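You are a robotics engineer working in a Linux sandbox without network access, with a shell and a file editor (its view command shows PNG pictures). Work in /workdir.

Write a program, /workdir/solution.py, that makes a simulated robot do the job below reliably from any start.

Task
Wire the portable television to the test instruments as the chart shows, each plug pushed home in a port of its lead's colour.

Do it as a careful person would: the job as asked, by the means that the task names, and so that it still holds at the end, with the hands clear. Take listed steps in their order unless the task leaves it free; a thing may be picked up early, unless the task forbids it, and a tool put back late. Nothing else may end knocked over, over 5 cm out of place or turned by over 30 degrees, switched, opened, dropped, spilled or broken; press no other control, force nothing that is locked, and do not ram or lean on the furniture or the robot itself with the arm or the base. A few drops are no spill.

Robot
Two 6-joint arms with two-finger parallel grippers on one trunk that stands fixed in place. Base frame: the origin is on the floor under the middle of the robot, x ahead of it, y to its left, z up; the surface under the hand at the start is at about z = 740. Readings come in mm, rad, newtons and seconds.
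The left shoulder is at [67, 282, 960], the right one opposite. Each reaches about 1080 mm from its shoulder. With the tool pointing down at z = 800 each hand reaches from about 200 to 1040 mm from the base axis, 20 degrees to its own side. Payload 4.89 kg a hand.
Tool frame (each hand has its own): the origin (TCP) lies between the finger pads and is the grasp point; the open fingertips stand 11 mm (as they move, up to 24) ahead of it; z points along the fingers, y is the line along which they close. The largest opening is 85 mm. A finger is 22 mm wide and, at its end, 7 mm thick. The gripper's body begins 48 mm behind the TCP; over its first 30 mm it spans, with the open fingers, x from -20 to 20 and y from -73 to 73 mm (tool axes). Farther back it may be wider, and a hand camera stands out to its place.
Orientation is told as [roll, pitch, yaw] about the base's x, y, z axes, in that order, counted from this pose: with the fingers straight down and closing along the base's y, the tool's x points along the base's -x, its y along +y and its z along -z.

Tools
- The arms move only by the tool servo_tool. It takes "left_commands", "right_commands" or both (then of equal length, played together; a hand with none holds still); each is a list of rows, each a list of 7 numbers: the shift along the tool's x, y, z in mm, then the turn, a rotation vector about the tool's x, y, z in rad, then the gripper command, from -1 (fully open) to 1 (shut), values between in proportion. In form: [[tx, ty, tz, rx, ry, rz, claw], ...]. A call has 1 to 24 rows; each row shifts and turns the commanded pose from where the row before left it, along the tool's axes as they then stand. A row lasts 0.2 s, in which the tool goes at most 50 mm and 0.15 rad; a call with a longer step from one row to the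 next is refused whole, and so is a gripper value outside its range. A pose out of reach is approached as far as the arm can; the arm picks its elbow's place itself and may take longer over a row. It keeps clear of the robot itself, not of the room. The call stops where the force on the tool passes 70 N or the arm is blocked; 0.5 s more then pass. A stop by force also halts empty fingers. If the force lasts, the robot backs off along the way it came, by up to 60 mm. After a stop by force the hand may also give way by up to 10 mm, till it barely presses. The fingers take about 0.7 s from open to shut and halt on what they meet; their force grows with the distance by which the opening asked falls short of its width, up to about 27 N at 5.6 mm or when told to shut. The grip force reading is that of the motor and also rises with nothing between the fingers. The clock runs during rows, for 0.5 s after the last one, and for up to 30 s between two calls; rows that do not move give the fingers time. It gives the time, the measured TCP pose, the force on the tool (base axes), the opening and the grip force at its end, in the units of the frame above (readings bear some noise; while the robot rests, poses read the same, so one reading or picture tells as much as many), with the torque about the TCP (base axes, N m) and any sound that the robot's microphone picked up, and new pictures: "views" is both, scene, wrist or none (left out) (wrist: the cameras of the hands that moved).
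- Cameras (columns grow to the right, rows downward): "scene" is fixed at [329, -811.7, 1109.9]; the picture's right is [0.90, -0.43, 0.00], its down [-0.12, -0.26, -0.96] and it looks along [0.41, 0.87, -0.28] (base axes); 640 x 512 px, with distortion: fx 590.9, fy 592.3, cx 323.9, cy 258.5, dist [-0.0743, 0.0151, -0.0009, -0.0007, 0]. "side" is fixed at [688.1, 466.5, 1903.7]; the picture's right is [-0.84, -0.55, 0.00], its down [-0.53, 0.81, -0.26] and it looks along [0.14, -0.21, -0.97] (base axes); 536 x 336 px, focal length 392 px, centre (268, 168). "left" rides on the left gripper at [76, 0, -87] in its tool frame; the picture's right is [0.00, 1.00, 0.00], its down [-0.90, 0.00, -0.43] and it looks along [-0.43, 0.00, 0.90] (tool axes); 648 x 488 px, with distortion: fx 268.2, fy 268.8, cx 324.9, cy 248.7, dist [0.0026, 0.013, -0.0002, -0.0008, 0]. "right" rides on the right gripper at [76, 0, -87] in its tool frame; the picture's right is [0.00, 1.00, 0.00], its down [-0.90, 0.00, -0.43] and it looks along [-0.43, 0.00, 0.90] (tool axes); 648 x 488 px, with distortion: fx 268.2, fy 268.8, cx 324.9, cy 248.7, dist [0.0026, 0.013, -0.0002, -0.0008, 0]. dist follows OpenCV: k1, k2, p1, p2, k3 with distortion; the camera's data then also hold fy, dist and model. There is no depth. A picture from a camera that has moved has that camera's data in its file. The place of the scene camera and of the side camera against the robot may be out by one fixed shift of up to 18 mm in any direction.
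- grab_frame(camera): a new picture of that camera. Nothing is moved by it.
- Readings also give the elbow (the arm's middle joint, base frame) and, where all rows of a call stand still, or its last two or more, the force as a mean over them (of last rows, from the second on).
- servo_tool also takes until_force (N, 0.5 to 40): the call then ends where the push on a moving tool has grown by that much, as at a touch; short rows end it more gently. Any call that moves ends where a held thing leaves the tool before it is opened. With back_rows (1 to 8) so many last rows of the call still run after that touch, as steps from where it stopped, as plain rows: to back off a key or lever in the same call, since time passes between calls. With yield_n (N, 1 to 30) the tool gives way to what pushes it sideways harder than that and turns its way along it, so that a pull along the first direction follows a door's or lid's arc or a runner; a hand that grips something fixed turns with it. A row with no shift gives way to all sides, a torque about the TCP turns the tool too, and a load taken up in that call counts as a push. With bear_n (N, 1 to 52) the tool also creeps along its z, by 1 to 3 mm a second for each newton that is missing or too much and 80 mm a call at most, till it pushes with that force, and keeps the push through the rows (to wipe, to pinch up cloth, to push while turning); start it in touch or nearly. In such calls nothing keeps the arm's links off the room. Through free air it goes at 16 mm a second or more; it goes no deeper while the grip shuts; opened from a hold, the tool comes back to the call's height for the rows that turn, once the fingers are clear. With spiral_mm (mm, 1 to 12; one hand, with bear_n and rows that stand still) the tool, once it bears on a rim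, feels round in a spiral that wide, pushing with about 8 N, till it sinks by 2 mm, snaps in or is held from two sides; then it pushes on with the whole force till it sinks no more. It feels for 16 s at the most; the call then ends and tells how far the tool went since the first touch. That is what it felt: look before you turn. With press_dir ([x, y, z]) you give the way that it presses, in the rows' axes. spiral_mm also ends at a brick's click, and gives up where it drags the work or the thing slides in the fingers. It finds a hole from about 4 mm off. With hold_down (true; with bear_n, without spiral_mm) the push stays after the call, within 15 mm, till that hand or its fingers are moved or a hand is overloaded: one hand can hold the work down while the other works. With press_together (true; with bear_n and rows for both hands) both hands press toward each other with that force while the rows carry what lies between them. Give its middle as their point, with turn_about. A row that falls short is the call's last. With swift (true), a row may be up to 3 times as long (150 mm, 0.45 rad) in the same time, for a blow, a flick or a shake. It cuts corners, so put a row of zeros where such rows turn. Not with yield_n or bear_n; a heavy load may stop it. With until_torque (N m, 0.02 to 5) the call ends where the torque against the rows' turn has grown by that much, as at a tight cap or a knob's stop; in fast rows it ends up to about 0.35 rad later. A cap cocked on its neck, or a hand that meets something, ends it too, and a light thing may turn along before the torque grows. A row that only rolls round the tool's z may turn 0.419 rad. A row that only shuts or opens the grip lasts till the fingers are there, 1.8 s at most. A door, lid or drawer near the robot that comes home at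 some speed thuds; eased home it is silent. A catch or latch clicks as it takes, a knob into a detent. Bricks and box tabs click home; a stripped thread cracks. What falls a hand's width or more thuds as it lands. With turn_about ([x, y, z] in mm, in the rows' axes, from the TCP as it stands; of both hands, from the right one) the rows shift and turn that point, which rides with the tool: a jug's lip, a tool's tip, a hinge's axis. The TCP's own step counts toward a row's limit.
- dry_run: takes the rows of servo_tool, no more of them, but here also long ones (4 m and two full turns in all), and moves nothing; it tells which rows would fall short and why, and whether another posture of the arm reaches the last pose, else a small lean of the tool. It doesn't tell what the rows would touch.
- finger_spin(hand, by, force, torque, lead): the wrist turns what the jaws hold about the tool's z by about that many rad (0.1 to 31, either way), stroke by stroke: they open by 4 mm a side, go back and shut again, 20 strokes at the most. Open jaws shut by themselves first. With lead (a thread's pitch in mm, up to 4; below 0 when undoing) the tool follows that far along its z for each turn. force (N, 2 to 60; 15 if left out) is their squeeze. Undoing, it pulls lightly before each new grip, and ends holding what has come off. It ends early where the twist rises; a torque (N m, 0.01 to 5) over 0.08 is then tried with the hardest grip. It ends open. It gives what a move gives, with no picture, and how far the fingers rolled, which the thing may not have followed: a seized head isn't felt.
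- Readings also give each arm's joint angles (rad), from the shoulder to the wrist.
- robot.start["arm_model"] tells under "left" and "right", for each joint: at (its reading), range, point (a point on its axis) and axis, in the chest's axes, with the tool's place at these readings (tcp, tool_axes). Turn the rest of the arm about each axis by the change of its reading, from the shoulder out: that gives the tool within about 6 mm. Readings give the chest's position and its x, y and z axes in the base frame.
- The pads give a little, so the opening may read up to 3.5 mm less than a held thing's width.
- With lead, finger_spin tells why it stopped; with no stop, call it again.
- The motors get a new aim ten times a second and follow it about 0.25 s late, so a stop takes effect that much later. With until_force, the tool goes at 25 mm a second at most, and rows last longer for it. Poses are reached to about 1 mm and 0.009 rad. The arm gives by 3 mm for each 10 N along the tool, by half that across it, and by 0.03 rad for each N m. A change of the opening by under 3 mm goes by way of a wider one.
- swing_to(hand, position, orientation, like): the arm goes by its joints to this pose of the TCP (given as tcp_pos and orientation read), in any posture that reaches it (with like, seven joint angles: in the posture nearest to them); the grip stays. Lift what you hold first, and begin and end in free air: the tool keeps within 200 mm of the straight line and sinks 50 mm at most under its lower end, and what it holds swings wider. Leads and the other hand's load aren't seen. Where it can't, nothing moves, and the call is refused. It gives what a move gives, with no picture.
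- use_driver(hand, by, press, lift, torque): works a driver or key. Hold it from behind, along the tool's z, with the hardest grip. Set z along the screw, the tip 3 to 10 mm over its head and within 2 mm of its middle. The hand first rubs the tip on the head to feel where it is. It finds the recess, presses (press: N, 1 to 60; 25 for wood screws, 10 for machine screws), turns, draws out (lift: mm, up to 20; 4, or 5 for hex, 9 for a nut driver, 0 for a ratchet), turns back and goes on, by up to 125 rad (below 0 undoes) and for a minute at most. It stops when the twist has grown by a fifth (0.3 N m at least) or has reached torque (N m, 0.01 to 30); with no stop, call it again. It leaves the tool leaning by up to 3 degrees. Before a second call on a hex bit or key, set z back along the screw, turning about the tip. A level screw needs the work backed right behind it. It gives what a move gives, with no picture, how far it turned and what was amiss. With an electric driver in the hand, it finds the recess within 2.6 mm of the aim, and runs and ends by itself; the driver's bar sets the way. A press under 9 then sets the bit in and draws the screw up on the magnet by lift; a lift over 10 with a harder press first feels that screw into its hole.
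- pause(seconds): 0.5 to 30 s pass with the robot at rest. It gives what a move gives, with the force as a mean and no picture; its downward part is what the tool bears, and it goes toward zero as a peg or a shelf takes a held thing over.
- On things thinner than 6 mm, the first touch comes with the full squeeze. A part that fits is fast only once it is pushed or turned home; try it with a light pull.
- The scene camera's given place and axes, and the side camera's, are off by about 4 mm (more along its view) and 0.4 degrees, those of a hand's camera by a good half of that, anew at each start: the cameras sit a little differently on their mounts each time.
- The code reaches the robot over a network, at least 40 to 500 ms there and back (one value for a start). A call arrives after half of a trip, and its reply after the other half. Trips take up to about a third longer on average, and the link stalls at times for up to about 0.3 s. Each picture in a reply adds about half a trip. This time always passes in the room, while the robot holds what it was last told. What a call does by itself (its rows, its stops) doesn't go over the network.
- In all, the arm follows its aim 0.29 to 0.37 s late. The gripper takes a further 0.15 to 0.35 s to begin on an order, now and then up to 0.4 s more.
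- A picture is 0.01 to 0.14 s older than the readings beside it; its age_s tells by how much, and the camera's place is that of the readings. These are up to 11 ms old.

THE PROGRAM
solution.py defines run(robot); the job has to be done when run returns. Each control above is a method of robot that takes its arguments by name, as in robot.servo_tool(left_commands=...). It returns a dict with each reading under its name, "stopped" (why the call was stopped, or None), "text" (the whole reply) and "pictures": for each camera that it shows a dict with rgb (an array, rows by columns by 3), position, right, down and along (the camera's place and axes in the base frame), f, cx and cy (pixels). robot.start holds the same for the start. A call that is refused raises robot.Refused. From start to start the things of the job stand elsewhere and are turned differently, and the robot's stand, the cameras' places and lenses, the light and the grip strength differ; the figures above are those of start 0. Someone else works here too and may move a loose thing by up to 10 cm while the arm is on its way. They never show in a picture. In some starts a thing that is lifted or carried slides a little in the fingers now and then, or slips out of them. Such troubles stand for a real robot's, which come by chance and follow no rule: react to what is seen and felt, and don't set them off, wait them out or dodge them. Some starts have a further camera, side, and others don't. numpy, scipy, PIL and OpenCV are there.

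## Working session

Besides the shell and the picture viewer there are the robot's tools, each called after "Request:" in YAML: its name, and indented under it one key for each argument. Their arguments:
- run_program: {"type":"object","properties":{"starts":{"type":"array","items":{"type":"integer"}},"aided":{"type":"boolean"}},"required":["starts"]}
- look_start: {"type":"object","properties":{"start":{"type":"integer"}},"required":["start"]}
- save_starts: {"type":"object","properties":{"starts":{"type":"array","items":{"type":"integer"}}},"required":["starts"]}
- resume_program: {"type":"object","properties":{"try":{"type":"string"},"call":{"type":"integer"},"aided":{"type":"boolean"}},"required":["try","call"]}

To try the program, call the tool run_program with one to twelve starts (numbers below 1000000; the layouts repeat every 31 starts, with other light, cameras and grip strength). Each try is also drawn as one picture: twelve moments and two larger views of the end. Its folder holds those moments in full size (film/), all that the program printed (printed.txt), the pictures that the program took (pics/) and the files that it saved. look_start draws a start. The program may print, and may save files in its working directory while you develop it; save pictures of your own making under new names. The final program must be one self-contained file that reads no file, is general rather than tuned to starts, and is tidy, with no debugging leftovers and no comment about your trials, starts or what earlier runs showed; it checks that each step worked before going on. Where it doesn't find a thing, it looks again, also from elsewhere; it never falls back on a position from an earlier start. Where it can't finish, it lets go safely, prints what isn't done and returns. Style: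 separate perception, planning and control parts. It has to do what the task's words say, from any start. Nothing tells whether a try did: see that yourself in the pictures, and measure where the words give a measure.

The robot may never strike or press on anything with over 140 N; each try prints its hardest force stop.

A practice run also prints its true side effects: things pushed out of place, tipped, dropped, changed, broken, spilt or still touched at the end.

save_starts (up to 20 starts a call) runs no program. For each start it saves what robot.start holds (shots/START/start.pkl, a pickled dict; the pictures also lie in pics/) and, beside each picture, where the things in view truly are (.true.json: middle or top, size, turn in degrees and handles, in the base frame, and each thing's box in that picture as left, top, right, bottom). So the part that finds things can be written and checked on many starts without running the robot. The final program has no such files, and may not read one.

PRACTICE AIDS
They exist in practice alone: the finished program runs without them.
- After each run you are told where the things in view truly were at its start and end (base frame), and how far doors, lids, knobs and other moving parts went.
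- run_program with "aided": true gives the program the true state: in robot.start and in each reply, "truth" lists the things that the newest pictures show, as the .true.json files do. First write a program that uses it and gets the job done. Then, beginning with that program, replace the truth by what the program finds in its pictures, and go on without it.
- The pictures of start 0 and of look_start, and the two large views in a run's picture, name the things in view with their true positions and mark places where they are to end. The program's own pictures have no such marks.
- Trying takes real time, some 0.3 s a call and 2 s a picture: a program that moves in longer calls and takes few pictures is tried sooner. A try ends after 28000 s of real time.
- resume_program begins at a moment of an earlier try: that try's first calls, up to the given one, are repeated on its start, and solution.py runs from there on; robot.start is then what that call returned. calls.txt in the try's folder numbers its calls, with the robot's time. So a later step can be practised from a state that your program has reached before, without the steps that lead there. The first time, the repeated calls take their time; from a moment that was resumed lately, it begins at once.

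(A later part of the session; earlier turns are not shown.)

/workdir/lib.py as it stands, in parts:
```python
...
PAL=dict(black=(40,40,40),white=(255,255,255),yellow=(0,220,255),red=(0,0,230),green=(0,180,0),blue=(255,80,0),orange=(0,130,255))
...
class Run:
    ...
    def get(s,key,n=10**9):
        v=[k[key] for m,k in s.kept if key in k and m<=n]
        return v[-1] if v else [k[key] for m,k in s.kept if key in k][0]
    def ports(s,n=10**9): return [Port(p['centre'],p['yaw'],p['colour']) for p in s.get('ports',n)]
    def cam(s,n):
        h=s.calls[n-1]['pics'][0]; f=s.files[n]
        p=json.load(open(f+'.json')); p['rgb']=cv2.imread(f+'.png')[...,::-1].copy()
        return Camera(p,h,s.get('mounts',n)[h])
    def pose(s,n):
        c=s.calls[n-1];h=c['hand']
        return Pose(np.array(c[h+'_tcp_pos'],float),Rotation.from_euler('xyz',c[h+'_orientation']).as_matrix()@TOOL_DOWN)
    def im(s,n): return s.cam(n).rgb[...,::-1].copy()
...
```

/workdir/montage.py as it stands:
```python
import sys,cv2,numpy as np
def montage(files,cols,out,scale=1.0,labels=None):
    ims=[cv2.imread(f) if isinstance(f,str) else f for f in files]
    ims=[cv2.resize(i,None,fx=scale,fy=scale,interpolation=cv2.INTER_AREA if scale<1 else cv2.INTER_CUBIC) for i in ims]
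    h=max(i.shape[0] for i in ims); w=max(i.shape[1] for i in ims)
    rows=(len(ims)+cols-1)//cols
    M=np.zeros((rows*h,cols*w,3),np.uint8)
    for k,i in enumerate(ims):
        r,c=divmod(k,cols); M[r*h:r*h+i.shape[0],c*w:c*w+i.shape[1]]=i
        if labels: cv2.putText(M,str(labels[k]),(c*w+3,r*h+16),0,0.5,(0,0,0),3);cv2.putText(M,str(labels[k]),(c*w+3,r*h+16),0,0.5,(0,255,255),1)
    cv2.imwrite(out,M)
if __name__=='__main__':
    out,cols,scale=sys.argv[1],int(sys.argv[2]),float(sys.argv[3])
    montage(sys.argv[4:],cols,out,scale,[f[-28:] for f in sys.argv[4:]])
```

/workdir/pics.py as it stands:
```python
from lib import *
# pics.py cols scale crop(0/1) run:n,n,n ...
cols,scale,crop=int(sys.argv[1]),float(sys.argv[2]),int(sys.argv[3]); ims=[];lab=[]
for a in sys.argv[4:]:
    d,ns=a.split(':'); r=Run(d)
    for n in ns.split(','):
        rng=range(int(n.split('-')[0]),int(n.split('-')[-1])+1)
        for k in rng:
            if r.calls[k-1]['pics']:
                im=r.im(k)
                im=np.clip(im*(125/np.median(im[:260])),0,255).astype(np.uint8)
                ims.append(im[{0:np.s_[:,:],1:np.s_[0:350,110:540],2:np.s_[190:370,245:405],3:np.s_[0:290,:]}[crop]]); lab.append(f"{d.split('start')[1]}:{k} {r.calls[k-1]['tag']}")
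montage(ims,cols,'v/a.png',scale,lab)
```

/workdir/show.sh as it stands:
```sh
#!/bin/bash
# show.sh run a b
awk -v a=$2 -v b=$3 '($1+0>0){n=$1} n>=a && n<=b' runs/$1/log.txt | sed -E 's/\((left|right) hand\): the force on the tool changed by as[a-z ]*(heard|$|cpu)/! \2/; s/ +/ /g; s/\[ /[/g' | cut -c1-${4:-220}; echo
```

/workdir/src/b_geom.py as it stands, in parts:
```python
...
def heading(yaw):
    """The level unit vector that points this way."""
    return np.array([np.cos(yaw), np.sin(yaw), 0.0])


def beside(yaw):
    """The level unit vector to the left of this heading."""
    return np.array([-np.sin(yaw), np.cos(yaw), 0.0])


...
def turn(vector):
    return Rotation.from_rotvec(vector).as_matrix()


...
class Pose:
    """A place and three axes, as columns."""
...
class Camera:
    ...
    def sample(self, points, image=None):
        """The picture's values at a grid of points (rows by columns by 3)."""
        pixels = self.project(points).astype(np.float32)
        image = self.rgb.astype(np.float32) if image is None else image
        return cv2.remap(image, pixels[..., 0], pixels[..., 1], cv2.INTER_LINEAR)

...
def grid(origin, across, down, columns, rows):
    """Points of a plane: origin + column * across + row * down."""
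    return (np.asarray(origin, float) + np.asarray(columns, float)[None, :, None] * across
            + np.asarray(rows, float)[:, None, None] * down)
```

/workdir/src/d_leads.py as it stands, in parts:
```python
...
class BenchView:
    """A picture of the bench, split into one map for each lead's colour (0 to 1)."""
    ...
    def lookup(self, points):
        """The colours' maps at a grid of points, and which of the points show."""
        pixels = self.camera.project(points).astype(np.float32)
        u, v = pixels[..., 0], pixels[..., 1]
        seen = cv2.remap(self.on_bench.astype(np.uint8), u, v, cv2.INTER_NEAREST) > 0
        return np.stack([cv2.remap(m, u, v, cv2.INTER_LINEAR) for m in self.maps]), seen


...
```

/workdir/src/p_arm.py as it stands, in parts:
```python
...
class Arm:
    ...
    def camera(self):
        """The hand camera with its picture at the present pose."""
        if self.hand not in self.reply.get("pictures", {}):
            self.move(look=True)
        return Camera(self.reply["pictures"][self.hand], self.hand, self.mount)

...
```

```bash
cd /workdir && ./show.sh 008_start0 140 262 200
```

```text
140 let go l t306 [848.1 446.4 832.2] [0 -20 -1] F [0.2 -0.4 0.1] o 20.9 
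141 let go l t307 [838.3 447. 865.1] [0 -20 -1] F [0.2 0.4 0.4] o 20.9 
142 local black l t309 [814.5 453.5 873.1] [0 -3 0] F [-0.3 0.3 -0.2] o 0.1 PIC 
143 local black l t310 [736.4 384.5 881.5] [0 -22 0] F [-1.2 -0.3 -0.4] o 0.1 PIC 
144 local black l t312 [816.1 312.9 871.7] [0 -3 0] F [0.4 -0.2 0.5] o 0.1 PIC 
# seen [<bla 820.6 365.4 746.5 -75d s0.61>]
# fit <bla 820.6 368.0 746.5 -75d s0.61> 233 free 292 rise 3.0 pitch -17
# option <bla 821.4 368.6 744.2 -67d s0.61> [885. 166.6 776.1] [32.] None
145 local black l t315 [814.2 395.8 872.7] [0 -3 0] F [-0.8 0.5 -0.3] o 0.1 PIC cpu1.3
146 local black l t317 [736.1 464.8 883.9] [0 -22 0] F [-0.3 0. -0.4] o 0.1 PIC 
147 local black l t319 [815.3 536.2 870.8] [0 -3 0] F [-0.2 0.3 -0.1] o 0.1 PIC 
# seen [<bla 820.4 365.4 746.5 -75d s0.60>]
# drag [821.4 368.6 744.2] (array([799.9, 418.1, 772.5]), 19, array([761.3, 428.5, 780.5]), <bla 799.5 390.3 746.5 -45d s0.00>)
148 cable l t324 [799.7 418.6 827.1] [0 0 -68] F [-0.4 -0.7 -0.6] o 15.1 cpu2.3
149 cable l t328 [799.5 418.3 773.3] [0 0 -68] F [0.5 0.4 0.6] o 15.1 
150 cable l t330 [799.5 418.3 773.1] [0 0 -68] F [0.2 -0.7 -0.3] o 2.5 
151 drag l t334 [761.2 428.3 765.5] [0 0 -45] F [-0.5 0. 0.4] o 2.5 PIC 
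152 let go l t336 [761.2 428.3 765.5] [0 0 -45] F [0.3 0.2 -0.3] o 21.6 
153 let go l t339 [760.8 427.5 825.3] [0 0 -45] F [0.8 -0.1 0.4] o 21.6 
154 let go l t340 [750.7 427.8 864.2] [0 0 -45] F [0.2 0. -0.4] o 21.6 
155 local black l t342 [815.2 475.1 873.1] [0 -3 0] F [0.1 -0.1 0.4] o 0.0 PIC 
156 local black l t344 [736. 404. 883.5] [0 -22 0] F [0.1 0. 0. ] o 0.0 PIC 
157 local black l t346 [815.8 333.6 870.7] [0 -3 0] F [-0.6 -0.5 0.1] o 0.0 PIC 
# seen [<bla 797.8 373.0 746.5 -75d s0.64>]
# fit <bla 798.1 374.6 746.5 -73d s0.64> 283 free 312 rise 1.5 pitch -10
# option <bla 798.1 374.6 746.5 -73d s0.64> [885. 166.6 776.1] [34.] (26, array([5.7, 1.8, 0. ]), 3)
158 above l t350 [795.9 399.4 824.3] [0 -20 -73] F [-0.6 -0.1 0.3] o 0.0 
159 enter l t353 [792.2 397. 781.7] [0 -20 -73] F [-0.8 0.5 -0.2] o 0.0 
160 hover l t355 [792.2 397. 781.8] [0 -20 -73] F [-0.5 -0.6 -0.4] o 26.1 PIC 
# held [32.5 31.1 29.6] [8.9] [32.4]
161 down l t357 [791. 396.4 766.5] [0 -20 -73] F [0.3 0.1 -0.2] o 26.1 
162 shut l t359 [791. 396.4 766.6] [0 -20 -73] F [0.9 0.1 -0.2] o 13.0 
163 exit l t360 [796.8 398.3 776.7] [0 -20 -73] F [0.4 -0.5 -0.6] o 13.0 
164 carry l t366 [799.4 348.3 844.9] [0 -20 -57] F [0.6 -0.3 -0.2] o 12.6 
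165 carry l t372 [805.7 229.5 844.3] [0 -20 -20] F [0.1 0.3 0.5] o 12.6 
166 carry l t376 [841.8 165.3 844.3] [0 -20 0] F [-0.3 1.2 -0.9] o 12.6 
167 aim 0 0 l t380 [848.7 166.8 797.2] [0 -20 0] F [0.2 0.7 0. ] o 12.6 
168 aim 0 0 l t381 [848.6 166.8 797. ] [0 -20 0] F [-0.4 0. 0.1] o 12.6 
169 aim 0 0 l t382 [848. 165.8 796.1] [0 -20 0] F [0.5 -0.2 0. ] o 12.6 
170 aimed l t383 [848.1 165.8 796.1] [0 -20 0] F [0.2 0. -0.4] o 12.6 PIC 
171 push l t386 [855.8 166.3 796.6] [0 -20 0] F [1.2 -0.5 -1.4] o 13.1 row 11 ! 
# depth black -6.5 
172 back l t387 [848. 166.7 796.7] [0 -20 0] F [0.8 -0.4 1. ] o 12.6 
173 aim 0 2.2 l t388 [847.6 165.8 798.5] [0 -20 0] F [0.2 0.2 1.3] o 12.6 
174 aim 0 2.2 l t388 [847.6 165.8 798.6] [0 -20 0] F [1. -0.3 0.4] o 12.6 
175 aimed l t389 [847.6 165.8 798.6] [0 -20 0] F [-0.7 0.5 0.2] o 12.6 PIC 
176 push l t392 [855.3 166.5 797.8] [0 -19 0] F [0.6 0. -0.4] o 13.2 row 10 ! 
# depth black -7.0 
177 back l t393 [847.7 165.9 797.4] [0 -20 0] F [0.7 -0.3 0.1] o 13.1 
178 aim 0 -2.2 l t394 [848.2 167.1 794.3] [0 -20 0] F [0.4 0.1 -1. ] o 13.1 
179 aim 0 -2.2 l t395 [848.1 167. 794.2] [0 -20 0] F [0.5 -0.6 -0.7] o 13.1 
180 aim 0 -2.2 l t396 [848.4 165.5 794.2] [0 -20 0] F [0.4 0.7 -0.9] o 13.1 
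181 aimed l t397 [848.5 165.6 794.3] [0 -20 0] F [0. -0.2 -0.4] o 13.1 PIC 
182 push l t399 [850.4 165.1 794.5] [0 -20 0] F [-2.1 0.3 1.2] o 13.1 row 7 ! 
# depth black -11.7 
183 back l t400 [848.8 165.9 794.7] [0 -20 0] F [0.5 0.4 0.4] o 13.1 
184 aim 2 0 l t401 [847.4 167.5 795.7] [0 -20 0] F [-0.1 -0.3 -0.3] o 13.1 
185 aim 2 0 l t402 [847.4 167.5 795.7] [0 -20 0] F [0.2 0.6 -0.7] o 13.1 
186 aim 2 0 l t403 [848.2 167.2 796.8] [0 -20 0] F [-0.3 0.2 0.1] o 13.1 
187 aimed l t404 [848.2 167.2 796.8] [0 -20 0] F [0.4 0.3 -0.4] o 13.1 PIC 
188 push l t407 [855. 166.8 796.9] [0 -20 -1] F [0.1 -3. 2.2] o 13.1 row 10 ! 
# depth black -7.1 
189 back l t408 [847.9 168.8 795.4] [0 -20 0] F [0.1 0.3 -1. ] o 13.1 
190 aim -2 0 l t409 [847.7 163.4 797. ] [0 -20 0] F [-0.3 -0.6 -0.6] o 13.1 
191 aim -2 0 l t410 [847.6 163.4 796.9] [0 -20 0] F [-0.2 0.6 -0.1] o 13.1 
192 aim -2 0 l t411 [847.9 164.5 797. ] [0 -20 0] F [0.5 0.5 -0.5] o 13.1 
193 aimed l t412 [847.9 164.5 797. ] [0 -20 0] F [0.3 -0.1 0.4] o 13.1 PIC 
194 push l t415 [855.7 165.7 796.5] [0 -20 1] F [1.2 2. -0.4] o 13.1 row 10 ! 
# depth black -6.6 
195 back l t416 [848.4 164.5 796. ] [0 -20 0] F [-0.6 -0.1 0.1] o 13.1 
196 aim 0 4.4 l t417 [847.9 165.8 800.8] [0 -20 0] F [-0.1 0.5 0.2] o 13.1 
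197 aim 0 4.4 l t418 [847.9 165.9 800.5] [0 -20 0] F [-0.4 -0.2 -0.3] o 13.1 
198 aimed l t419 [847.9 165.9 800.5] [0 -20 0] F [0.7 0. 1.1] o 13.1 PIC 
199 push l t421 [850.2 166.1 800.4] [0 -20 0] F [-0.9 0.4 -0.2] o 13.1 row 7 ! 
# depth black -12.1 
200 back l t422 [848. 166.2 800.3] [0 -20 0] F [0.2 -0.1 -0.4] o 13.1 
201 aim 0 -4.4 l t424 [848.1 165.8 792.3] [0 -20 0] F [-0.2 1. -0.8] o 13.1 
202 aim 0 -4.4 l t424 [848.1 165.8 792.4] [0 -20 0] F [0.1 0.6 -0.6] o 13.1 
203 aimed l t425 [848.1 165.8 792.4] [0 -20 0] F [0.6 0.1 -0.6] o 13.1 PIC 
204 push l t427 [850.2 166.2 792.5] [0 -20 0] F [-1.5 0.8 1.3] o 13.1 row 7 ! 
# depth black -12.0 
205 back l t428 [848.1 166.3 792.6] [0 -20 0] F [-0.5 -0.1 -0.4] o 13.1 
206 carry l t434 [793.6 208.6 854.4] [0 -21 -5] F [0.2 0.8 -0.8] o 13.1 
207 carry l t439 [751.9 320.5 853.6] [0 -21 -20] F [-0.1 0.4 0.4] o 13.1 
208 carry l t442 [734.9 367.8 853.5] [0 -20 -26] F [0.7 -0.4 0.4] o 13.1 
209 lay l t448 [736.7 367.5 766.7] [0 -20 -26] F [0.1 0.6 -1.4] o 13.1 
210 let go l t449 [736.6 367.5 766.8] [0 -20 -26] F [-0.4 0.4 0.2] o 20.8 
211 let go l t453 [727.8 371.2 824.6] [0 -20 -26] F [0.7 -0.3 0.3] o 20.8 
212 let go l t454 [718.3 371. 864.8] [0 -20 -26] F [0.3 0.4 0.2] o 20.8 
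# FAILED black
213 port l t456 [821.6 166.6 875.2] [0 -30 0] F [0.3 -0.4 -0.4] o 0.3 PIC 
# shift black [-0.2 0. 0. ]
214 local black l t458 [808.2 298.2 873.1] [0 -3 0] F [-0.8 0.9 0.1] o 0.3 PIC 
215 local black l t459 [730.2 365.7 883.4] [0 -22 0] F [1.1 -0.5 -0.6] o 0.3 PIC 
216 local black l t461 [809.3 438.1 871.1] [0 -3 0] F [-0.5 0.2 0.1] o 0.3 PIC 
# seen [<bla 781.6 331.0 746.5 -75d s0.56>]
# fit <bla 781.2 332.9 746.5 -76d s0.56> 194 free 307 rise 6.0 pitch -26
# option <bla 781.3 334.7 744.7 -69d s0.56> [885. 166.6 776.1] [30.] (26, array([-13.4, 1.2, -0. ]), 6)
217 above l t465 [761. 351.2 830.1] [0 -6 -69] F [0.4 0.3 -0.7] o 0.3 cpu1.2
218 enter l t468 [774.9 348.2 787.3] [0 -6 -68] F [-0.1 -0.5 0. ] o 0.3 
219 hover l t470 [774.9 348.3 787.4] [0 -6 -68] F [0.8 0.7 -0.6] o 25.5 PIC 
# held [21.2 20.4 20.9] [3.8] [320.2]
220 down l t472 [775.9 350.2 773.1] [0 -6 -69] F [0.1 0. 0.2] o 25.5 
221 shut l t474 [775.9 350.2 773. ] [0 -6 -69] F [-0.2 0.2 0.2] o 12.8 
222 exit l t476 [762.5 351.8 783. ] [0 -6 -69] F [-0.2 0.4 -1. ] o 12.8 
223 carry l t482 [773. 303.1 840.8] [0 -31 -48] F [0. 0. -0.3] o 12.8 
224 carry l t487 [801.6 185.9 840.8] [0 -31 -7] F [-0.3 -0.2 1. ] o 12.8 
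225 carry l t490 [839.1 166.8 840.6] [0 -31 0] F [-0.3 -0.2 -0.2] o 12.8 
226 aim 0 0 l t493 [844. 166.8 794.5] [0 -32 0] F [-1. 0.2 -0.7] o 12.8 
227 aim 0 0 l t494 [843.9 166.9 794.4] [0 -32 0] F [-0.2 -0.5 -0.3] o 12.8 
228 aimed l t495 [843.9 166.8 794.4] [0 -32 0] F [0.4 -0.1 0.7] o 12.8 PIC 
229 push l t499 [858.2 166.9 793.5] [0 -31 0] F [-0.8 0.3 0.5] o 12.8 row 16 ! heard: snap 
# depth black 0.2 snap
230 pull l t501 [857.9 166.9 793.2] [0 -32 0] F [0.6 -0.7 -0.2] o 12.8 row 6 ! 
231 let go l t503 [857.9 166.9 793.2] [0 -32 0] F [-0.2 0.1 0.8] o 20.9 
232 let go l t505 [841.6 166.3 828.4] [0 -32 0] F [0.5 -0.1 0.8] o 20.9 
233 let go l t506 [832.2 166.8 865. ] [0 -32 0] F [-1.1 -0.1 0.1] o 20.9 
# order ['red', 'green', 'blue', 'orange']
234 port l t508 [822.2 49.2 877.9] [0 -30 0] F [0.8 0.3 -0.5] o 0.1 PIC 
# shift red [-0.4 -0.1 0. ]
235 port l t510 [810.3 267.6 875.4] [0 -30 0] F [-0.5 0.4 -0.5] o 0.1 PIC 
# shift red [0. -0.1 0. ]
236 local red l t512 [826.2 123.6 871.8] [0 -3 0] F [-0.1 0.6 0.6] o 0.1 PIC 
237 local red l t513 [747.9 53.8 882.9] [0 -22 0] F [0.8 0.4 0. ] o 0.1 PIC 
238 local red l t515 [824.2 -16.9 872.2] [0 -3 0] F [-0.3 0. 0.5] o 0.1 PIC 
# seen [<gre 804.9 -71.1 746.5 -30d s0.93>, <red 783.8 59.8 746.5 -15d s0.92>, <red 766.1 40.6 746.5 -7d s0.92>, <gre 779.4 -111.6 746.5 -30d s0.91>]
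# fit <red 783.9 59.5 746.5 -15d s0.92> 438 free 439 rise -0.5 pitch -1
# fit <red 765.6 40.8 746.5 -6d s0.92> 459 free 460 rise -0.5 pitch 0
# option <red 783.9 59.5 746.5 -15d s0.92> [874.2 267.1 776.1] [181. 34.] (20, array([0., 0., 0.]), 9)
# option <red 765.6 40.8 746.5 -6d s0.92> [884.9 49.7 776.2] [100. 158.] (20, array([6. , -0.7, 0. ]), 7)
239 above l t518 [762.2 65.8 824.8] [0 -20 -15] F [0.4 -0.2 -0.1] o 0.1 cpu1.2
240 enter l t521 [760.5 64.5 780.4] [0 -20 -15] F [-0.1 0.1 0.2] o 0.1 
241 hover l t522 [760.5 64.5 780.4] [0 -20 -15] F [0.6 0.4 -0.1] o 20.2 PIC 
# held [132.5 36.3 32.9] [75.1] [2.]
242 down l t524 [760.9 65.6 770.8] [0 -20 -15] F [0.5 -0.5 0.7] o 20.2 row 5 ! 
243 let go l t526 [762. 65.1 771.2] [0 -20 -15] F [1. 0. -0.1] o 20.7 
244 let go l t529 [751.8 68.7 824.7] [0 -20 -15] F [0. 0. 0.] o 20.7 
245 let go l t530 [741.8 68.8 864.9] [0 -20 -15] F [-0.4 0.9 -0.5] o 20.7 
# FAILED red
246 port l t532 [821.6 49.2 876.3] [-1 -30 0] F [-1.3 -0.8 0.5] o 0.2 PIC 
# shift red [-0.3 0.1 0. ]
247 port l t534 [812. 267.5 876.9] [0 -30 0] F [-0.2 0.9 0.4] o 0.2 PIC 
# shift red [0.2 -0.1 0. ]
248 local red l t536 [824.2 123.3 871.2] [1 -3 0] F [-0.6 0.5 0.3] o 0.2 PIC 
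249 local red l t538 [746.2 55.2 882.9] [-1 -22 0] F [-0.4 -0.3 -1.2] o 0.2 PIC 
250 local red l t539 [826.1 -16.5 872. ] [0 -3 0] F [0. -0.7 0.5] o 0.2 PIC 
# seen [<gre 804.8 -70.6 746.5 -30d s0.92>, <gre 780.8 -112.6 746.5 -30d s0.92>, <red 783.7 60.3 746.5 -15d s0.91>, <red 766.0 39.6 746.5 -7d s0.91>]
# fit <red 783.8 59.8 746.5 -15d s0.91> 438 free 442 rise -1.0 pitch 0
# fit <red 765.5 40.0 746.5 -6d s0.91> 450 free 456 rise -1.0 pitch 0
# option <red 783.8 59.8 746.5 -15d s0.91> [874.2 267.1 776.1] [178. 34.] (20, array([0., 0., 0.]), 4)
# option <red 765.5 40.0 746.5 -6d s0.91> [884.9 49.7 776.2] [99. 158.] (20, array([0., 0., 0.]), 4)
251 above l t542 [760.7 66.1 825.5] [0 -20 -15] F [0. 0.1 -0.4] o 0.2 cpu1.0
252 enter l t545 [761.8 65.9 781.7] [0 -20 -15] F [0.2 0.3 0.5] o 0.2 
253 hover l t547 [761.7 66. 781.6] [0 -20 -15] F [-0.1 -0.4 -0.8] o 20.1 PIC 
# held [132.3 36. 32.5] [75.4] [2.1]
254 down l t549 [761.9 66. 766.2] [0 -20 -15] F [-0.5 0. 1.2] o 20.1 
255 shut l t551 [761.9 66. 766.4] [0 -20 -15] F [0.1 0.1 0.5] o 12.8 
256 exit l t552 [761.6 65.3 776.2] [0 -20 -15] F [0.1 -0.4 0. ] o 12.8 
257 carry l t558 [774.2 117.2 841.2] [0 -20 -11] F [0.2 0.2 0.2] o 12.8 
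258 carry l t564 [801.9 232.6 841.2] [0 -20 -2] F [0.1 -0.5 1. ] o 12.8 
259 carry l t566 [826. 266.4 840.8] [0 -20 0] F [0.2 0.3 -0.3] o 12.8 
260 aim 0 0 l t570 [832.7 267.6 795.9] [0 -20 1] F [0.1 -1. 0.1] o 12.8 
261 aim 0 0 l t570 [832.6 267.6 796. ] [0 -20 1] F [-0.2 0.6 -1.2] o 12.8 
262 aimed l t571 [832.6 267.6 796. ] [0 -20 1] F [1.2 -0.9 -0.1] o 12.8 PIC 
```

```bash
cd /workdir && grep -h "moved\|# ports" runs/008_start*/log.txt | cut -c1-420; python3 pics.py 3 0.75 3 008_start6:390-410 && python3 - <<'E'
import pickle
from lib import Run
r=Run('008_start0')
for n in (144,157,216):
    print(n,[t for t in r.calls[n-1]['truth'] if 'black' in str(t)])
E
python3 pics.py 3 0.75 3 008_start6:390-410
```

```text
# ports [('ora', 885.5, -339.9, 0), ('blu', 885.7, -270.0, 0), ('gre', 885.6, -220.0, 0), ('ora', 885.3, -67.2, 0), ('blu', 885.2, -28.2, 0), ('gre', 885.2, 10.7, 0), ('red', 884.9, 49.7, 0), ('yel', 884.9, 88.6, 0), ('whi', 885.0, 127.5, 0), ('bla', 885.0, 166.6, 0), ('red', 874.2, 267.1, 0), ('yel', 874.0, 312.1, 0), ('whi', 874.0, 357.0, 0), ('bla', 881.5, 445.9, -1)]
# ports [('ora', 884.0, -390.4, 0), ('blu', 884.0, -320.6, 0), ('gre', 884.2, -270.6, 0), ('ora', 884.4, -117.5, 0), ('blu', 884.4, -78.5, 0), ('gre', 884.7, -39.6, 0), ('red', 884.7, -0.5, 0), ('yel', 884.9, 38.6, 0), ('whi', 884.9, 77.6, 0), ('bla', 884.7, 116.7, 0), ('red', 884.8, 216.8, 0), ('yel', 884.8, 261.7, 0), ('whi', 885.0, 306.7, 0), ('bla', 885.3, 387.7, 0)]
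# ports [('ora', 885.9, -390.6, 0), ('blu', 885.7, -320.6, 0), ('gre', 885.8, -270.5, 0), ('ora', 885.3, -117.5, 0), ('blu', 885.3, -78.5, 0), ('gre', 885.4, -39.5, 0), ('red', 885.2, -0.4, 0), ('yel', 885.0, 38.6, 0), ('whi', 884.8, 77.5, 0), ('bla', 884.8, 116.6, 0), ('red', 885.0, 216.6, 0), ('yel', 884.7, 261.7, 0), ('whi', 884.5, 306.7, 0), ('bla', 884.8, 387.6, 0)]
# ports [('ora', 884.5, -388.8, 0), ('blu', 884.0, -317.8, 0), ('gre', 884.1, -267.8, 0), ('ora', 884.8, -116.2, 0), ('blu', 884.8, -77.2, 0), ('gre', 884.8, -38.2, 0), ('red', 884.8, 0.7, 0), ('yel', 884.9, 39.8, 0), ('whi', 884.9, 78.7, 0), ('bla', 885.0, 117.7, 0), ('red', 885.1, 217.4, 0), ('yel', 885.1, 262.4, 0), ('whi', 885.1, 307.5, 0), ('bla', 877.3, 393.5, 4)]
# ports [('ora', 885.5, -341.0, 0), ('blu', 885.5, -271.0, 0), ('gre', 885.3, -220.9, 0), ('ora', 884.9, -68.0, 0), ('blu', 885.0, -29.1, 0), ('gre', 885.0, 10.1, 0), ('red', 884.7, 49.1, 0), ('yel', 884.7, 88.1, 0), ('whi', 884.7, 127.1, 0), ('bla', 884.7, 166.3, 0), ('red', 884.5, 266.2, 0), ('yel', 884.5, 311.1, 0), ('whi', 884.6, 356.1, 0), ('bla', 884.7, 437.1, 0)]
# ports [('ora', 884.8, -389.3, 0), ('blu', 884.9, -319.7, 0), ('gre', 885.0, -269.9, 0), ('ora', 885.0, -117.0, 0), ('blu', 885.0, -78.1, 0), ('gre', 885.0, -39.3, 0), ('red', 885.0, -0.4, 0), ('yel', 884.9, 38.6, 0), ('whi', 884.9, 77.5, 0), ('bla', 885.3, 116.6, 0), ('red', 885.2, 216.6, 0), ('yel', 885.0, 261.7, 0), ('whi', 885.1, 306.6, 0), ('bla', 884.8, 387.6, 0)]Traceback (most recent call last):
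  File "/workdir/pics.py", line 9, in <module>
    if r.calls[k-1]['pics']:
       ~~~~~~~^^^^^
IndexError: list index out of range
Traceback (most recent call last):
  File "/workdir/pics.py", line 9, in <module>
    if r.calls[k-1]['pics']:
       ~~~~~~~^^^^^
IndexError: list index out of range
```

View /workdir/v/a.png

```text
The path /workdir/v/a.png does not exist. Please provide a valid path.
```

```bash
cd /workdir && sed -i 's/if r.calls\[k-1\]\[.pics.\]:/if k<=len(r.calls) and r.calls[k-1]["pics"]:/' pics.py && python3 - <<'E'
from lib import Run
r=Run('008_start0')
for n in (144,157,216):
    print(n,[t for t in r.calls[n-1]['truth'] if 'black' in str(t)])
E
python3 pics.py 3 0.75 3 008_start6:390-410
```

```text
144 [{'name': 'black test lead', 'centre': [767.0, 464.0, 762.0], 'corners': [[807.0, 402.0, 756.0], [844.0, 446.0, 775.0], [739.0, 513.0, 762.0], [709.0, 477.0, 742.0]], 'top_z': 776.0}, {'name': 'black plug', 'centre': [872.0, 446.0, 776.0], 'size': [13.0, 13.0, 38.0], 'yaw': 90.0, 'tilt': 91, 'foot_top_z': [768.0, 783.0]}, {'name': 'black plug', 'centre': [817.0, 377.0, 749.0], 'size': [13.0, 13.0, 38.0], 'yaw': 18.0, 'tilt': 75, 'foot_top_z': [736.0, 762.0]}]
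157 [{'name': 'black test lead', 'centre': [757.0, 468.0, 759.0], 'corners': [[785.0, 409.0, 753.0], [844.0, 446.0, 775.0], [731.0, 521.0, 760.0], [702.0, 483.0, 743.0]], 'top_z': 775.0}, {'name': 'black plug', 'centre': [872.0, 446.0, 776.0], 'size': [13.0, 13.0, 38.0], 'yaw': 90.0, 'tilt': 91, 'foot_top_z': [768.0, 783.0]}, {'name': 'black plug', 'centre': [795.0, 384.0, 748.0], 'size': [13.0, 13.0, 38.0], 'yaw': 19.0, 'tilt': 79, 'foot_top_z': [737.0, 760.0]}]
216 [{'name': 'black test lead', 'centre': [755.0, 426.0, 759.0], 'corners': [[769.0, 366.0, 762.0], [844.0, 446.0, 776.0], [735.0, 468.0, 753.0], [701.0, 430.0, 742.0]], 'top_z': 776.0}, {'name': 'black plug', 'centre': [872.0, 446.0, 776.0], 'size': [13.0, 13.0, 38.0], 'yaw': 90.0, 'tilt': 91, 'foot_top_z': [768.0, 783.0]}, {'name': 'black plug', 'centre': [778.0, 342.0, 750.0], 'size': [13.0, 13.0, 38.0], 'yaw': 25.0, 'tilt': 65, 'foot_top_z': [735.0, 765.0]}]
```

View /workdir/v/a.png

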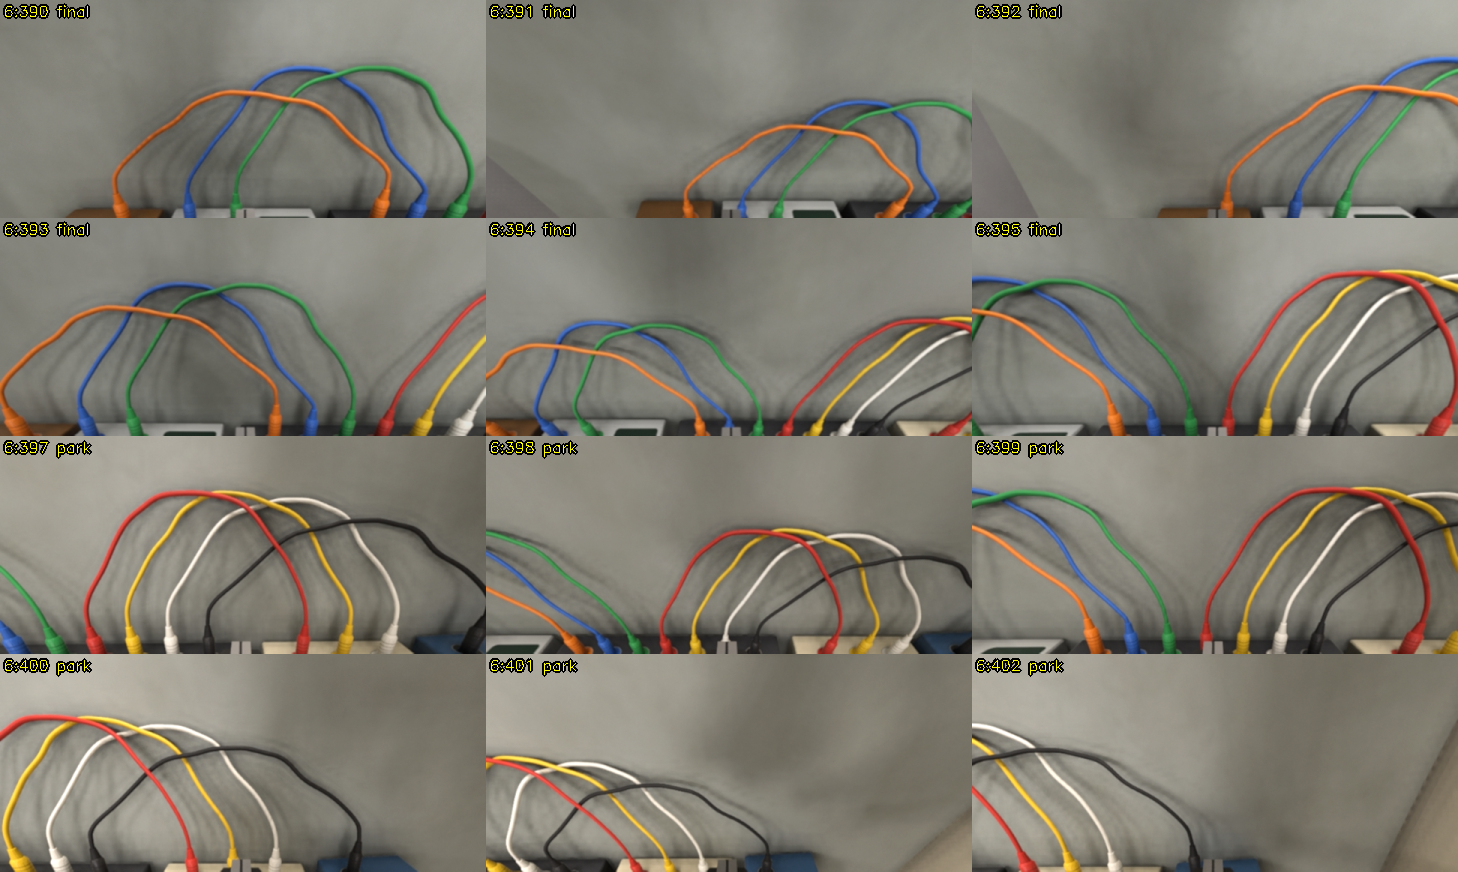

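```bash
cd /workdir && ./show.sh 008_start6 190 231 150; grep -n "depth black" -B1 runs/008_start7/log.txt | cut -c1-90;  grep  "fit <bla" runs/008_start7/log.txt; python3 - <<'E'
from lib import *
r=Run('008_start6')
a=r.im(393); b=cv2.imread('runs/008_start6/pics/000_scene.png') if os.path.exists('runs/008_start6/pics/000_scene.png') else cv2.imread('start0/pics/000_scene.png')
cv2.imwrite('v/a.png',np.hstack([a,b[:488]]))
print([ (t['name'],t.get('size'),t.get('centre'),t.get('top_z')) for c in r.calls[:24] for t in c.get('truth',[]) if 'plug' not in t['name'] and 'lead' not in t['name']][:14])
E
```

```text
190 let go l t461 [852.1 218. 832.6] [0 -20 0] F [0.4 0.7 0.1] o 20.2 
191 let go l t462 [841.3 217.9 866.6] [0 -20 0] F [-1. 0.2 1. ] o 20.2 
192 local red l t464 [826.9 39.1 872. ] [0 -3 0] F [-0.3 0.7 -0.5] o 0.0 PIC 
193 local red l t466 [744.5 -30.3 881.7] [0 -22 0] F [0.5 -0.5 -0.3] o 0.0 PIC 
194 local red l t468 [824.5 -98.9 871.6] [0 -3 0] F [-0.8 -0.5 0.1] o 0.0 PIC 
# seen [<blu 792.3 -225.0 746.5 -15d s0.94>, <blu 804.3 -178.5 746.5 -15d s0.92>, <gre 752.1 -126.6 746.5 7d s0.90>, <gre 746.1 -78.6 746.5 7d s0.88>,
# fit <red 800.3 -16.9 746.5 -62d s0.86> 376 free 380 rise -1.0 pitch 0
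# option <red 800.3 -16.9 746.5 -62d s0.86> [884.8 0.7 776.1] [14.] (26, array([0., 0., 0.]), 0)
195 above l t473 [794.4 -1.1 823.3] [0 -20 -61] F [0.3 -0.4 -0.6] o 0.0 cpu1.2
196 enter l t475 [786. 2.2 780.8] [0 -20 -62] F [-0.4 0.4 -0.6] o 0.0 
197 hover l t478 [786. 2.2 780.8] [0 -20 -62] F [-0.1 -0.4 -0.6] o 25.9 PIC 
# held [122.3 38.9 37. ] [69.8] [1.4]
198 down l t480 [790.8 4.2 767.4] [0 -20 -61] F [0. -0.8 -0.7] o 25.9 
199 shut l t482 [790.6 4.4 767.5] [0 -20 -61] F [-0.4 0.3 0.1] o 12.9 
200 exit l t483 [790.3 4.5 776.7] [0 -20 -61] F [-0.7 0.2 0. ] o 12.9 
201 carry l t488 [837.1 2.5 797.6] [0 -20 0] F [0. 0.2 0.1] o 12.9 
202 aim 0 0 l t489 [841.9 1.3 796.3] [0 -20 0] F [0.1 -0.4 -0.8] o 12.9 
203 aim 0 0 l t490 [842. 1.3 796.5] [0 -20 0] F [-0.3 0.1 -1.1] o 12.9 
204 aim 0 0 l t492 [842.3 2. 797.2] [0 -20 0] F [0. 0.3 -0.1] o 12.9 
205 aimed l t493 [842.2 2. 797.2] [0 -20 0] F [-0.5 0.6 0.1] o 12.9 PIC 
206 push l t495 [846.5 2.4 796.6] [0 -20 0] F [-2.1 0.6 -0.2] o 12.9 row 8 ! 
# depth red -15.0 
207 back l t496 [844.2 2.1 796.6] [0 -20 0] F [0.1 0.1 -0.8] o 12.9 
208 aim 0 2.2 l t498 [842.5 2.9 799.5] [0 -20 0] F [0.4 0.2 0.3] o 12.9 
209 aim 0 2.2 l t499 [842.5 2.7 799.1] [0 -20 0] F [0. 0.8 -0.7] o 12.9 
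210 aimed l t500 [842.5 2.7 799.2] [0 -20 0] F [-0.5 -0.1 -0.5] o 12.9 PIC 
211 push l t503 [846.7 2.3 799.3] [0 -20 0] F [-1.6 0.3 -0.2] o 12.9 row 10 ! 
# depth red -14.8 
212 back l t504 [843.8 2.8 799.8] [0 -20 0] F [0.9 0.3 -0.5] o 12.9 
213 aim 0 -2.2 l t505 [842.1 1.3 794.8] [0 -20 0] F [-1. 0.6 -0.4] o 12.9 
214 aim 0 -2.2 l t506 [842.1 1.4 794.7] [0 -20 0] F [-0.1 -0.7 0.1] o 12.9 
215 aim 0 -2.2 l t508 [841.7 2.7 794.3] [0 -20 0] F [-0.4 0.6 -0.3] o 12.9 
216 aimed l t509 [841.8 2.9 794.1] [0 -20 0] F [-0.2 -0.1 -0.1] o 12.9 PIC 
217 push l t511 [846.6 2.8 794.9] [0 -19 0] F [-3.3 -0.8 0.2] o 12.9 row 10 ! 
# depth red -15.0 
218 back l t513 [842.9 3.9 795.7] [0 -20 0] F [0.2 0.5 -0.3] o 12.9 
219 aim 2 0 l t514 [841.6 3.3 797.9] [0 -20 0] F [0.9 0.2 -0.3] o 12.9 
220 aim 2 0 l t515 [841.5 3.2 797.6] [0 -20 0] F [-0.1 -0.1 0.8] o 12.9 
221 aim 2 0 l t516 [843.3 4.9 796.7] [0 -20 0] F [-0.2 0.3 -0.2] o 12.9 
222 aimed l t517 [843.4 4.8 796.7] [0 -20 0] F [1.4 -0.7 -1.1] o 12.9 PIC 
223 push l t519 [846.5 5. 796.5] [0 -20 0] F [-1.4 0.4 0. ] o 12.9 row 7 ! 
# depth red -15.1 
224 back l t520 [842.6 5. 795.6] [0 -20 0] F [0.1 0.2 0.2] o 12.9 
225 aim -2 0 l t522 [841.9 1.2 796.5] [0 -20 0] F [0.2 0.9 -0.5] o 12.9 
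226 aim -2 0 l t523 [842. 1.3 796.6] [0 -20 0] F [-1. -0.2 -1.4] o 12.9 
227 aim -2 0 l t524 [842.2 0.1 796.5] [0 -20 0] F [1.2 0.4 0.4] o 12.9 
228 aimed l t525 [842.2 -0. 796.5] [0 -20 0] F [-0.3 0.5 -0.5] o 12.9 PIC 
229 push l t530 [860.2 -0.3 797.3] [0 -19 0] F [-1. -0.3 -1.3] o 12.9 row 19 ! heard: snap 
# depth red -1.4 snap
230 pull l t532 [860.1 -0.2 797.1] [0 -20 0] F [-0.7 -1.2 -2.5] o 12.9 row 5 ! 
231 let go l t534 [860.1 -0.1 798.1] [0 -20 0] F [-0.2 0.4 -0.2] o 20.5 

365-276 push l t622 [856.1 165.9 796.3] [  0 -20   0] F [3.7 2.4 0.1] o 13.2  row 11 (left
366:# depth black -4.8 
--
372-282 push l t631 [855.6 166.2 797.4] [  0 -20   0] F [ 2.3  0.  -1.2] o 13.2  row 11 (l
373:# depth black -5.2 
--
378-287 push l t637 [849.  164.8 793.5] [  0 -20   0] F [-3.4  0.4 -0.2] o 12.9  row 7 (le
379:# depth black -11.9 
--
384-292 push l t644 [858.4 166.8 796.5] [  0 -20   0] F [-0.2 -0.5  0.5] o 12.9  row 14 (l
385:# depth black -2.6 snap
--
412-314 push l t689 [862.  437.5 796.3] [  0 -19   0] F [-0.3  0.7 -0.6] o 12.7  row 17 (l
413:# depth black -0.5 snap
# fit <bla 832.5 477.2 746.5 22d s0.84> 394 free 406 rise -2.0 pitch 1
# fit <bla 849.0 433.3 746.5 22d s0.78> 417 free 422 rise -0.5 pitch 3
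# fit <bla 803.1 400.1 746.5 64d s0.77> 398 free 415 rise -2.0 pitch 0
[]
```

View /workdir/v/a.png

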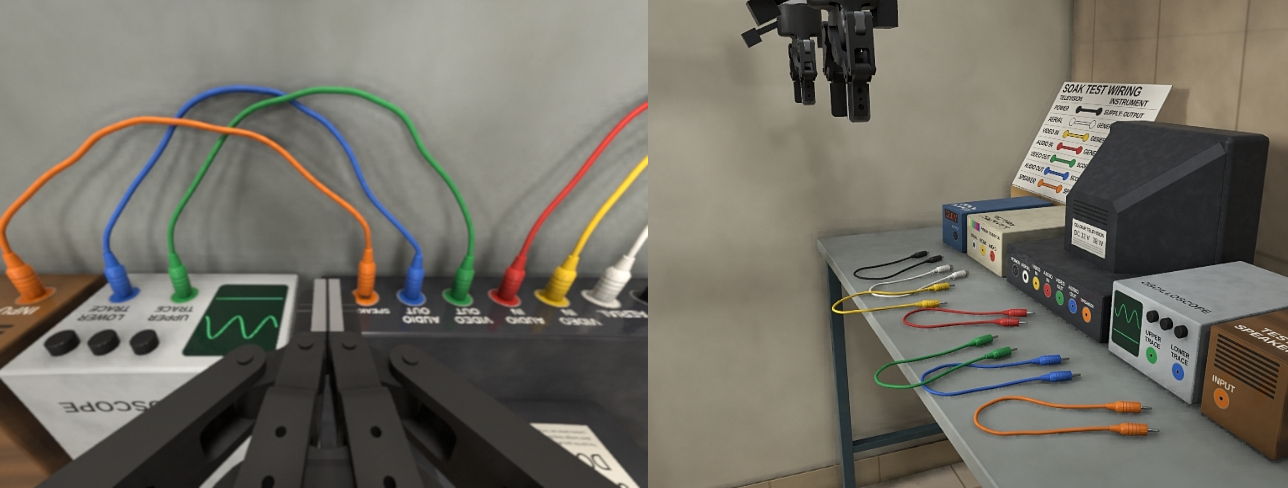

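```bash
cd /workdir && cat > t8.py <<'E'
from lib import *
for d in sys.argv[1:]:
    r=Run(d); cmd={}; out=[]
    for c in r.calls:
        h=c['hand']; m=r.pose(c['n'])
        rows=c['kw'].get(h+'_commands')
        if h not in cmd or c['stopped']:
            if h in cmd and c['stopped']: out.append(f"{c['n']} {c['tag']} STOP")
            cmd[h]=m; continue
        p=cmd[h]
        for row in rows: p=Pose(p.place+p.axes@np.array(row[:3]),p.axes@turn(np.array(row[3:6])))
        cmd[h]=p
        e=m.place-p.place; a=np.degrees(Rotation.from_matrix(m.axes@p.axes.T).as_rotvec())
        out.append(f"{c['n']} {c['tag']} rows{len(rows)} e{np.round(e,1)} a{np.round(a,1)}")
    print('\n'.join(out[int(os.environ.get('A',0)):int(os.environ.get('B',60))]))
E
A=10 B=62 python3 t8.py 008_start6;  A=186 B=206 python3 t8.py 008_start6
```

```text
13 park rows8 e[-1.8 -0.9 -0.2] a[ 0.1 -0.2  0.1]
14 scan rows9 e[ 3.  -0.5  0.5] a[ 0.  -0.   0.1]
15 scan rows5 e[ 3.3  1.9 -1.6] a[ 0.2 -0.1  0. ]
16 scan rows5 e[-0.7  1.1  0.1] a[-0.  -0.1 -0. ]
17 cal rows6 e[ 1.   0.4 -0.7] a[ 0.  -0.1 -0. ]
18 cal rows8 e[-0.8 -0.2 -0.8] a[0.1 0.  0.1]
19 cal rows10 e[ 1.1  0.8 -0.1] a[-0.1  0.   0.1]
20 cal rows8 e[-2.   2.1  0.7] a[-0.  0. -0.]
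21 bench rows7 e[-1.2  1.   0.3] a[-0.1  0.   0.1]
22 bench rows4 e[-1.1  2.1  1.4] a[ 0.1 -0.1  0.1]
23 bench rows4 e[-0.8  1.4  0.2] a[ 0.  -0.1  0.1]
24 bench rows4 e[-1.9  1.1  1.4] a[0.  0.3 0. ]
25 local white rows5 e[-0.2  0.5 -1.9] a[ 0.3  0.  -0.1]
26 local white rows4 e[-0.9  4.3 -3. ] a[ 0.2 -0.2 -0.1]
27 local white rows4 e[ 1.   1.3 -1.8] a[ 0.2  0.2 -0. ]
28 above rows6 e[ 0.1  0.8 -0.5] a[ 0.1 -0.1  0.1]
29 enter rows10 e[ 0.6  0.6 -0.4] a[ 0.1 -0.2  0. ]
30 hover rows4 e[1.  0.7 0.7] a[0.2 0.2 0. ]
31 down rows6 e[-0.4  0.9  0.2] a[ 0.1  0.1 -0. ]
32 shut rows4 e[-0.6  0.9  0.6] a[ 0.1  0.1 -0. ]
33 exit rows4 e[-0.6  0.9  0.1] a[ 0.1  0.1 -0. ]
34 carry rows20 e[1.6 1.8 0.7] a[ 0.1  0.1 -0. ]
35 lay rows21 e[1.5 1.  0.3] a[ 0.1  0.1 -0. ]
36 let go rows4 e[1.4 0.9 0.2] a[ 0.1  0.1 -0.1]
37 let go rows12 e[2.1 2.5 1.2] a[ 0.1  0.1 -0. ]
38 let go rows2 e[1.2 2.8 3.2] a[ 0.1  0.1 -0.1]
39 port rows7 e[0.5 3.  0.5] a[0.1 0.2 0.4]
40 port rows7 e[2.8 1.3 2. ] a[-0.1  0.2 -0.1]
41 local yellow rows5 e[1.2 2.1 1.9] a[ 0.2  0.2 -0.1]
42 local yellow rows4 e[0.8 2.  4.5] a[0.1 0.3 0. ]
43 local yellow rows4 e[1.6 0.9 4.2] a[0.1 0.2 0.2]
44 above rows6 e[1.7 2.2 2.3] a[-0.1  0.2  0.3]
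45 enter rows9 e[1.5 1.3 1.8] a[-0.2  0.2  0. ]
46 hover rows4 e[1.5 1.3 1.8] a[-0.2  0.2  0. ]
47 down rows5 e[2.1 2.  2.8] a[0.1 0.  0.2]
48 shut rows4 e[2.  2.  2.7] a[0.1 0.  0.2]
49 exit rows4 e[0.8 2.4 1.2] a[0.1 0.  0.2]
50 carry rows24 e[-0.1  1.4  1.4] a[-0.   0.   0.1]
51 carry rows22 e[1.  1.4 0.7] a[-0.1  0.3 -0.1]
52 aim 0 0 rows15 e[ 0.7  1.9 -0. ] a[0.1 0.3 0.1]
53 aim 0 0 rows1 e[ 0.6  1.7 -0. ] a[0.1 0.3 0.1]
54 aim 0 0 rows2 e[1.2 1.1 0.2] a[ 0.1 -0.1 -0.2]
55 aimed rows1 e[1.2 1.1 0.2] a[ 0.1 -0.1 -0.2]
56 push STOP
57 push STOP
58 pull STOP
59 let go rows4 e[0.2 0.7 1.3] a[ 0.  -0.   0.1]
60 let go rows8 e[-0.4  0.3 -0.1] a[0. 0. 0.]
61 let go rows1 e[0.4 0.7 0.4] a[ 0.  -0.   0.1]
62 local yellow rows4 e[ 0.3 -2.   0.1] a[0.  0.2 0.2]
63 local yellow rows4 e[-0.2 -3.6 -3. ] a[-0.   0.2  0.3]
64 local yellow rows4 e[ 1.2 -0.2 -0.3] a[-0.1 -0.1  0.6]
189 let go rows4 e[0.7 1.2 0.1] a[ 0.2 -0.5  0.3]
190 let go rows8 e[-0.9  0.9  1.6] a[ 0.2 -0.5  0.3]
191 let go rows1 e[-2.   0.7  3.1] a[ 0.2 -0.6  0.3]
192 local red rows6 e[0.6 1.5 2.3] a[ 0.3 -0.3  0.2]
193 local red rows4 e[-2.4  2.7  0.5] a[ 0.1 -0.5  0.1]
194 local red rows4 e[-2.8  5.7  0.5] a[ 0.3 -0.8  0.1]
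195 above rows11 e[ 2.7  1.4 -0. ] a[ 0.3 -0.8  0.4]
196 enter rows10 e[-0.1  0.5 -1.1] a[ 0.3 -0.8  0.1]
197 hover rows4 e[-0.1  0.5 -1.1] a[ 0.3 -0.8  0.1]
198 down rows5 e[ 1.6  1.4 -0.5] a[ 0.4 -0.7  0.3]
199 shut rows4 e[ 1.4  1.6 -0.4] a[ 0.4 -0.7  0.3]
200 exit rows4 e[ 0.9  1.6 -1.2] a[ 0.4 -0.7  0.3]
201 carry rows18 e[ 1.4  1.9 -0.1] a[ 0.2 -0.4  0.2]
202 aim 0 0 rows2 e[ 0.9  0.9 -0.8] a[ 0.4 -0.3  0.2]
203 aim 0 0 rows1 e[ 1.   0.9 -0.6] a[ 0.4 -0.3  0.2]
204 aim 0 0 rows2 e[ 0.9  0.5 -0.5] a[ 0.5 -0.7 -0. ]
205 aimed rows1 e[ 0.8  0.5 -0.5] a[ 0.5 -0.7 -0. ]
206 push STOP
207 back rows2 e[ 1.7 -0.3  0. ] a[-0.2 -0.5  0. ]
208 aim 0 2.2 rows1 e[1.8 0.3 0.2] a[-0.4 -0.2  0.4]
```

```bash
cd /workdir && cat > t9.py <<'E'
from lib import *
import lib
ims=[];lab=[]
for d in sys.argv[1:]:
    r=Run(d); P=r.ports(30)
    ks=[c['n'] for c in r.calls if c['tag']=='bench' and c['pics']]
    V=[BenchView(r.cam(k),P) for k in ks]
    xs,ys=np.arange(600,890,1.2),np.arange(-480,560,1.2)
    pts=grid([0,0,743],beside(0),heading(0),ys,xs)
    best=np.full(pts.shape[:2],1e9); im=np.zeros(pts.shape,np.float32)
    for v in V:
        _,seen=v.lookup(pts); dist=np.linalg.norm(pts-v.camera.place,axis=2)+1e6*~seen
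        m=dist<best; im[m]=v.camera.sample(pts)[m]*(125/np.median(v.camera.rgb[:260])); best=np.minimum(best,dist)
    im=np.clip(im,0,255).astype(np.uint8)[...,::-1].copy()
    if 'crossings' in globals():
        for up,low,p in crossings(V):
            q=(int((p[1]+480)/1.2),int((p[0]-600)/1.2)); cv2.circle(im,q,9,PAL[up],2); cv2.circle(im,q,13,PAL[low],1)
    ims.append(im); lab.append(d)
montage(ims,2,'v/a.png',1.0,lab)
E
grep -c " bench " runs/006*/log.txt runs/007*/log.txt; python3 t9.py 007_start{0,1,2,3,4,5,6,7} 008_start9
```

```text
runs/006_start1/log.txt:6
runs/006_start12/log.txt:6
runs/006_start15/log.txt:6
runs/006_start2/log.txt:6
runs/006_start4/log.txt:6
runs/006_start6/log.txt:6
runs/006_start8/log.txt:6
runs/006_start9/log.txt:6
runs/007_start0/log.txt:7
runs/007_start1/log.txt:7
runs/007_start2/log.txt:7
runs/007_start3/log.txt:7
runs/007_start4/log.txt:7
runs/007_start5/log.txt:7
runs/007_start6/log.txt:7
runs/007_start7/log.txt:7
```

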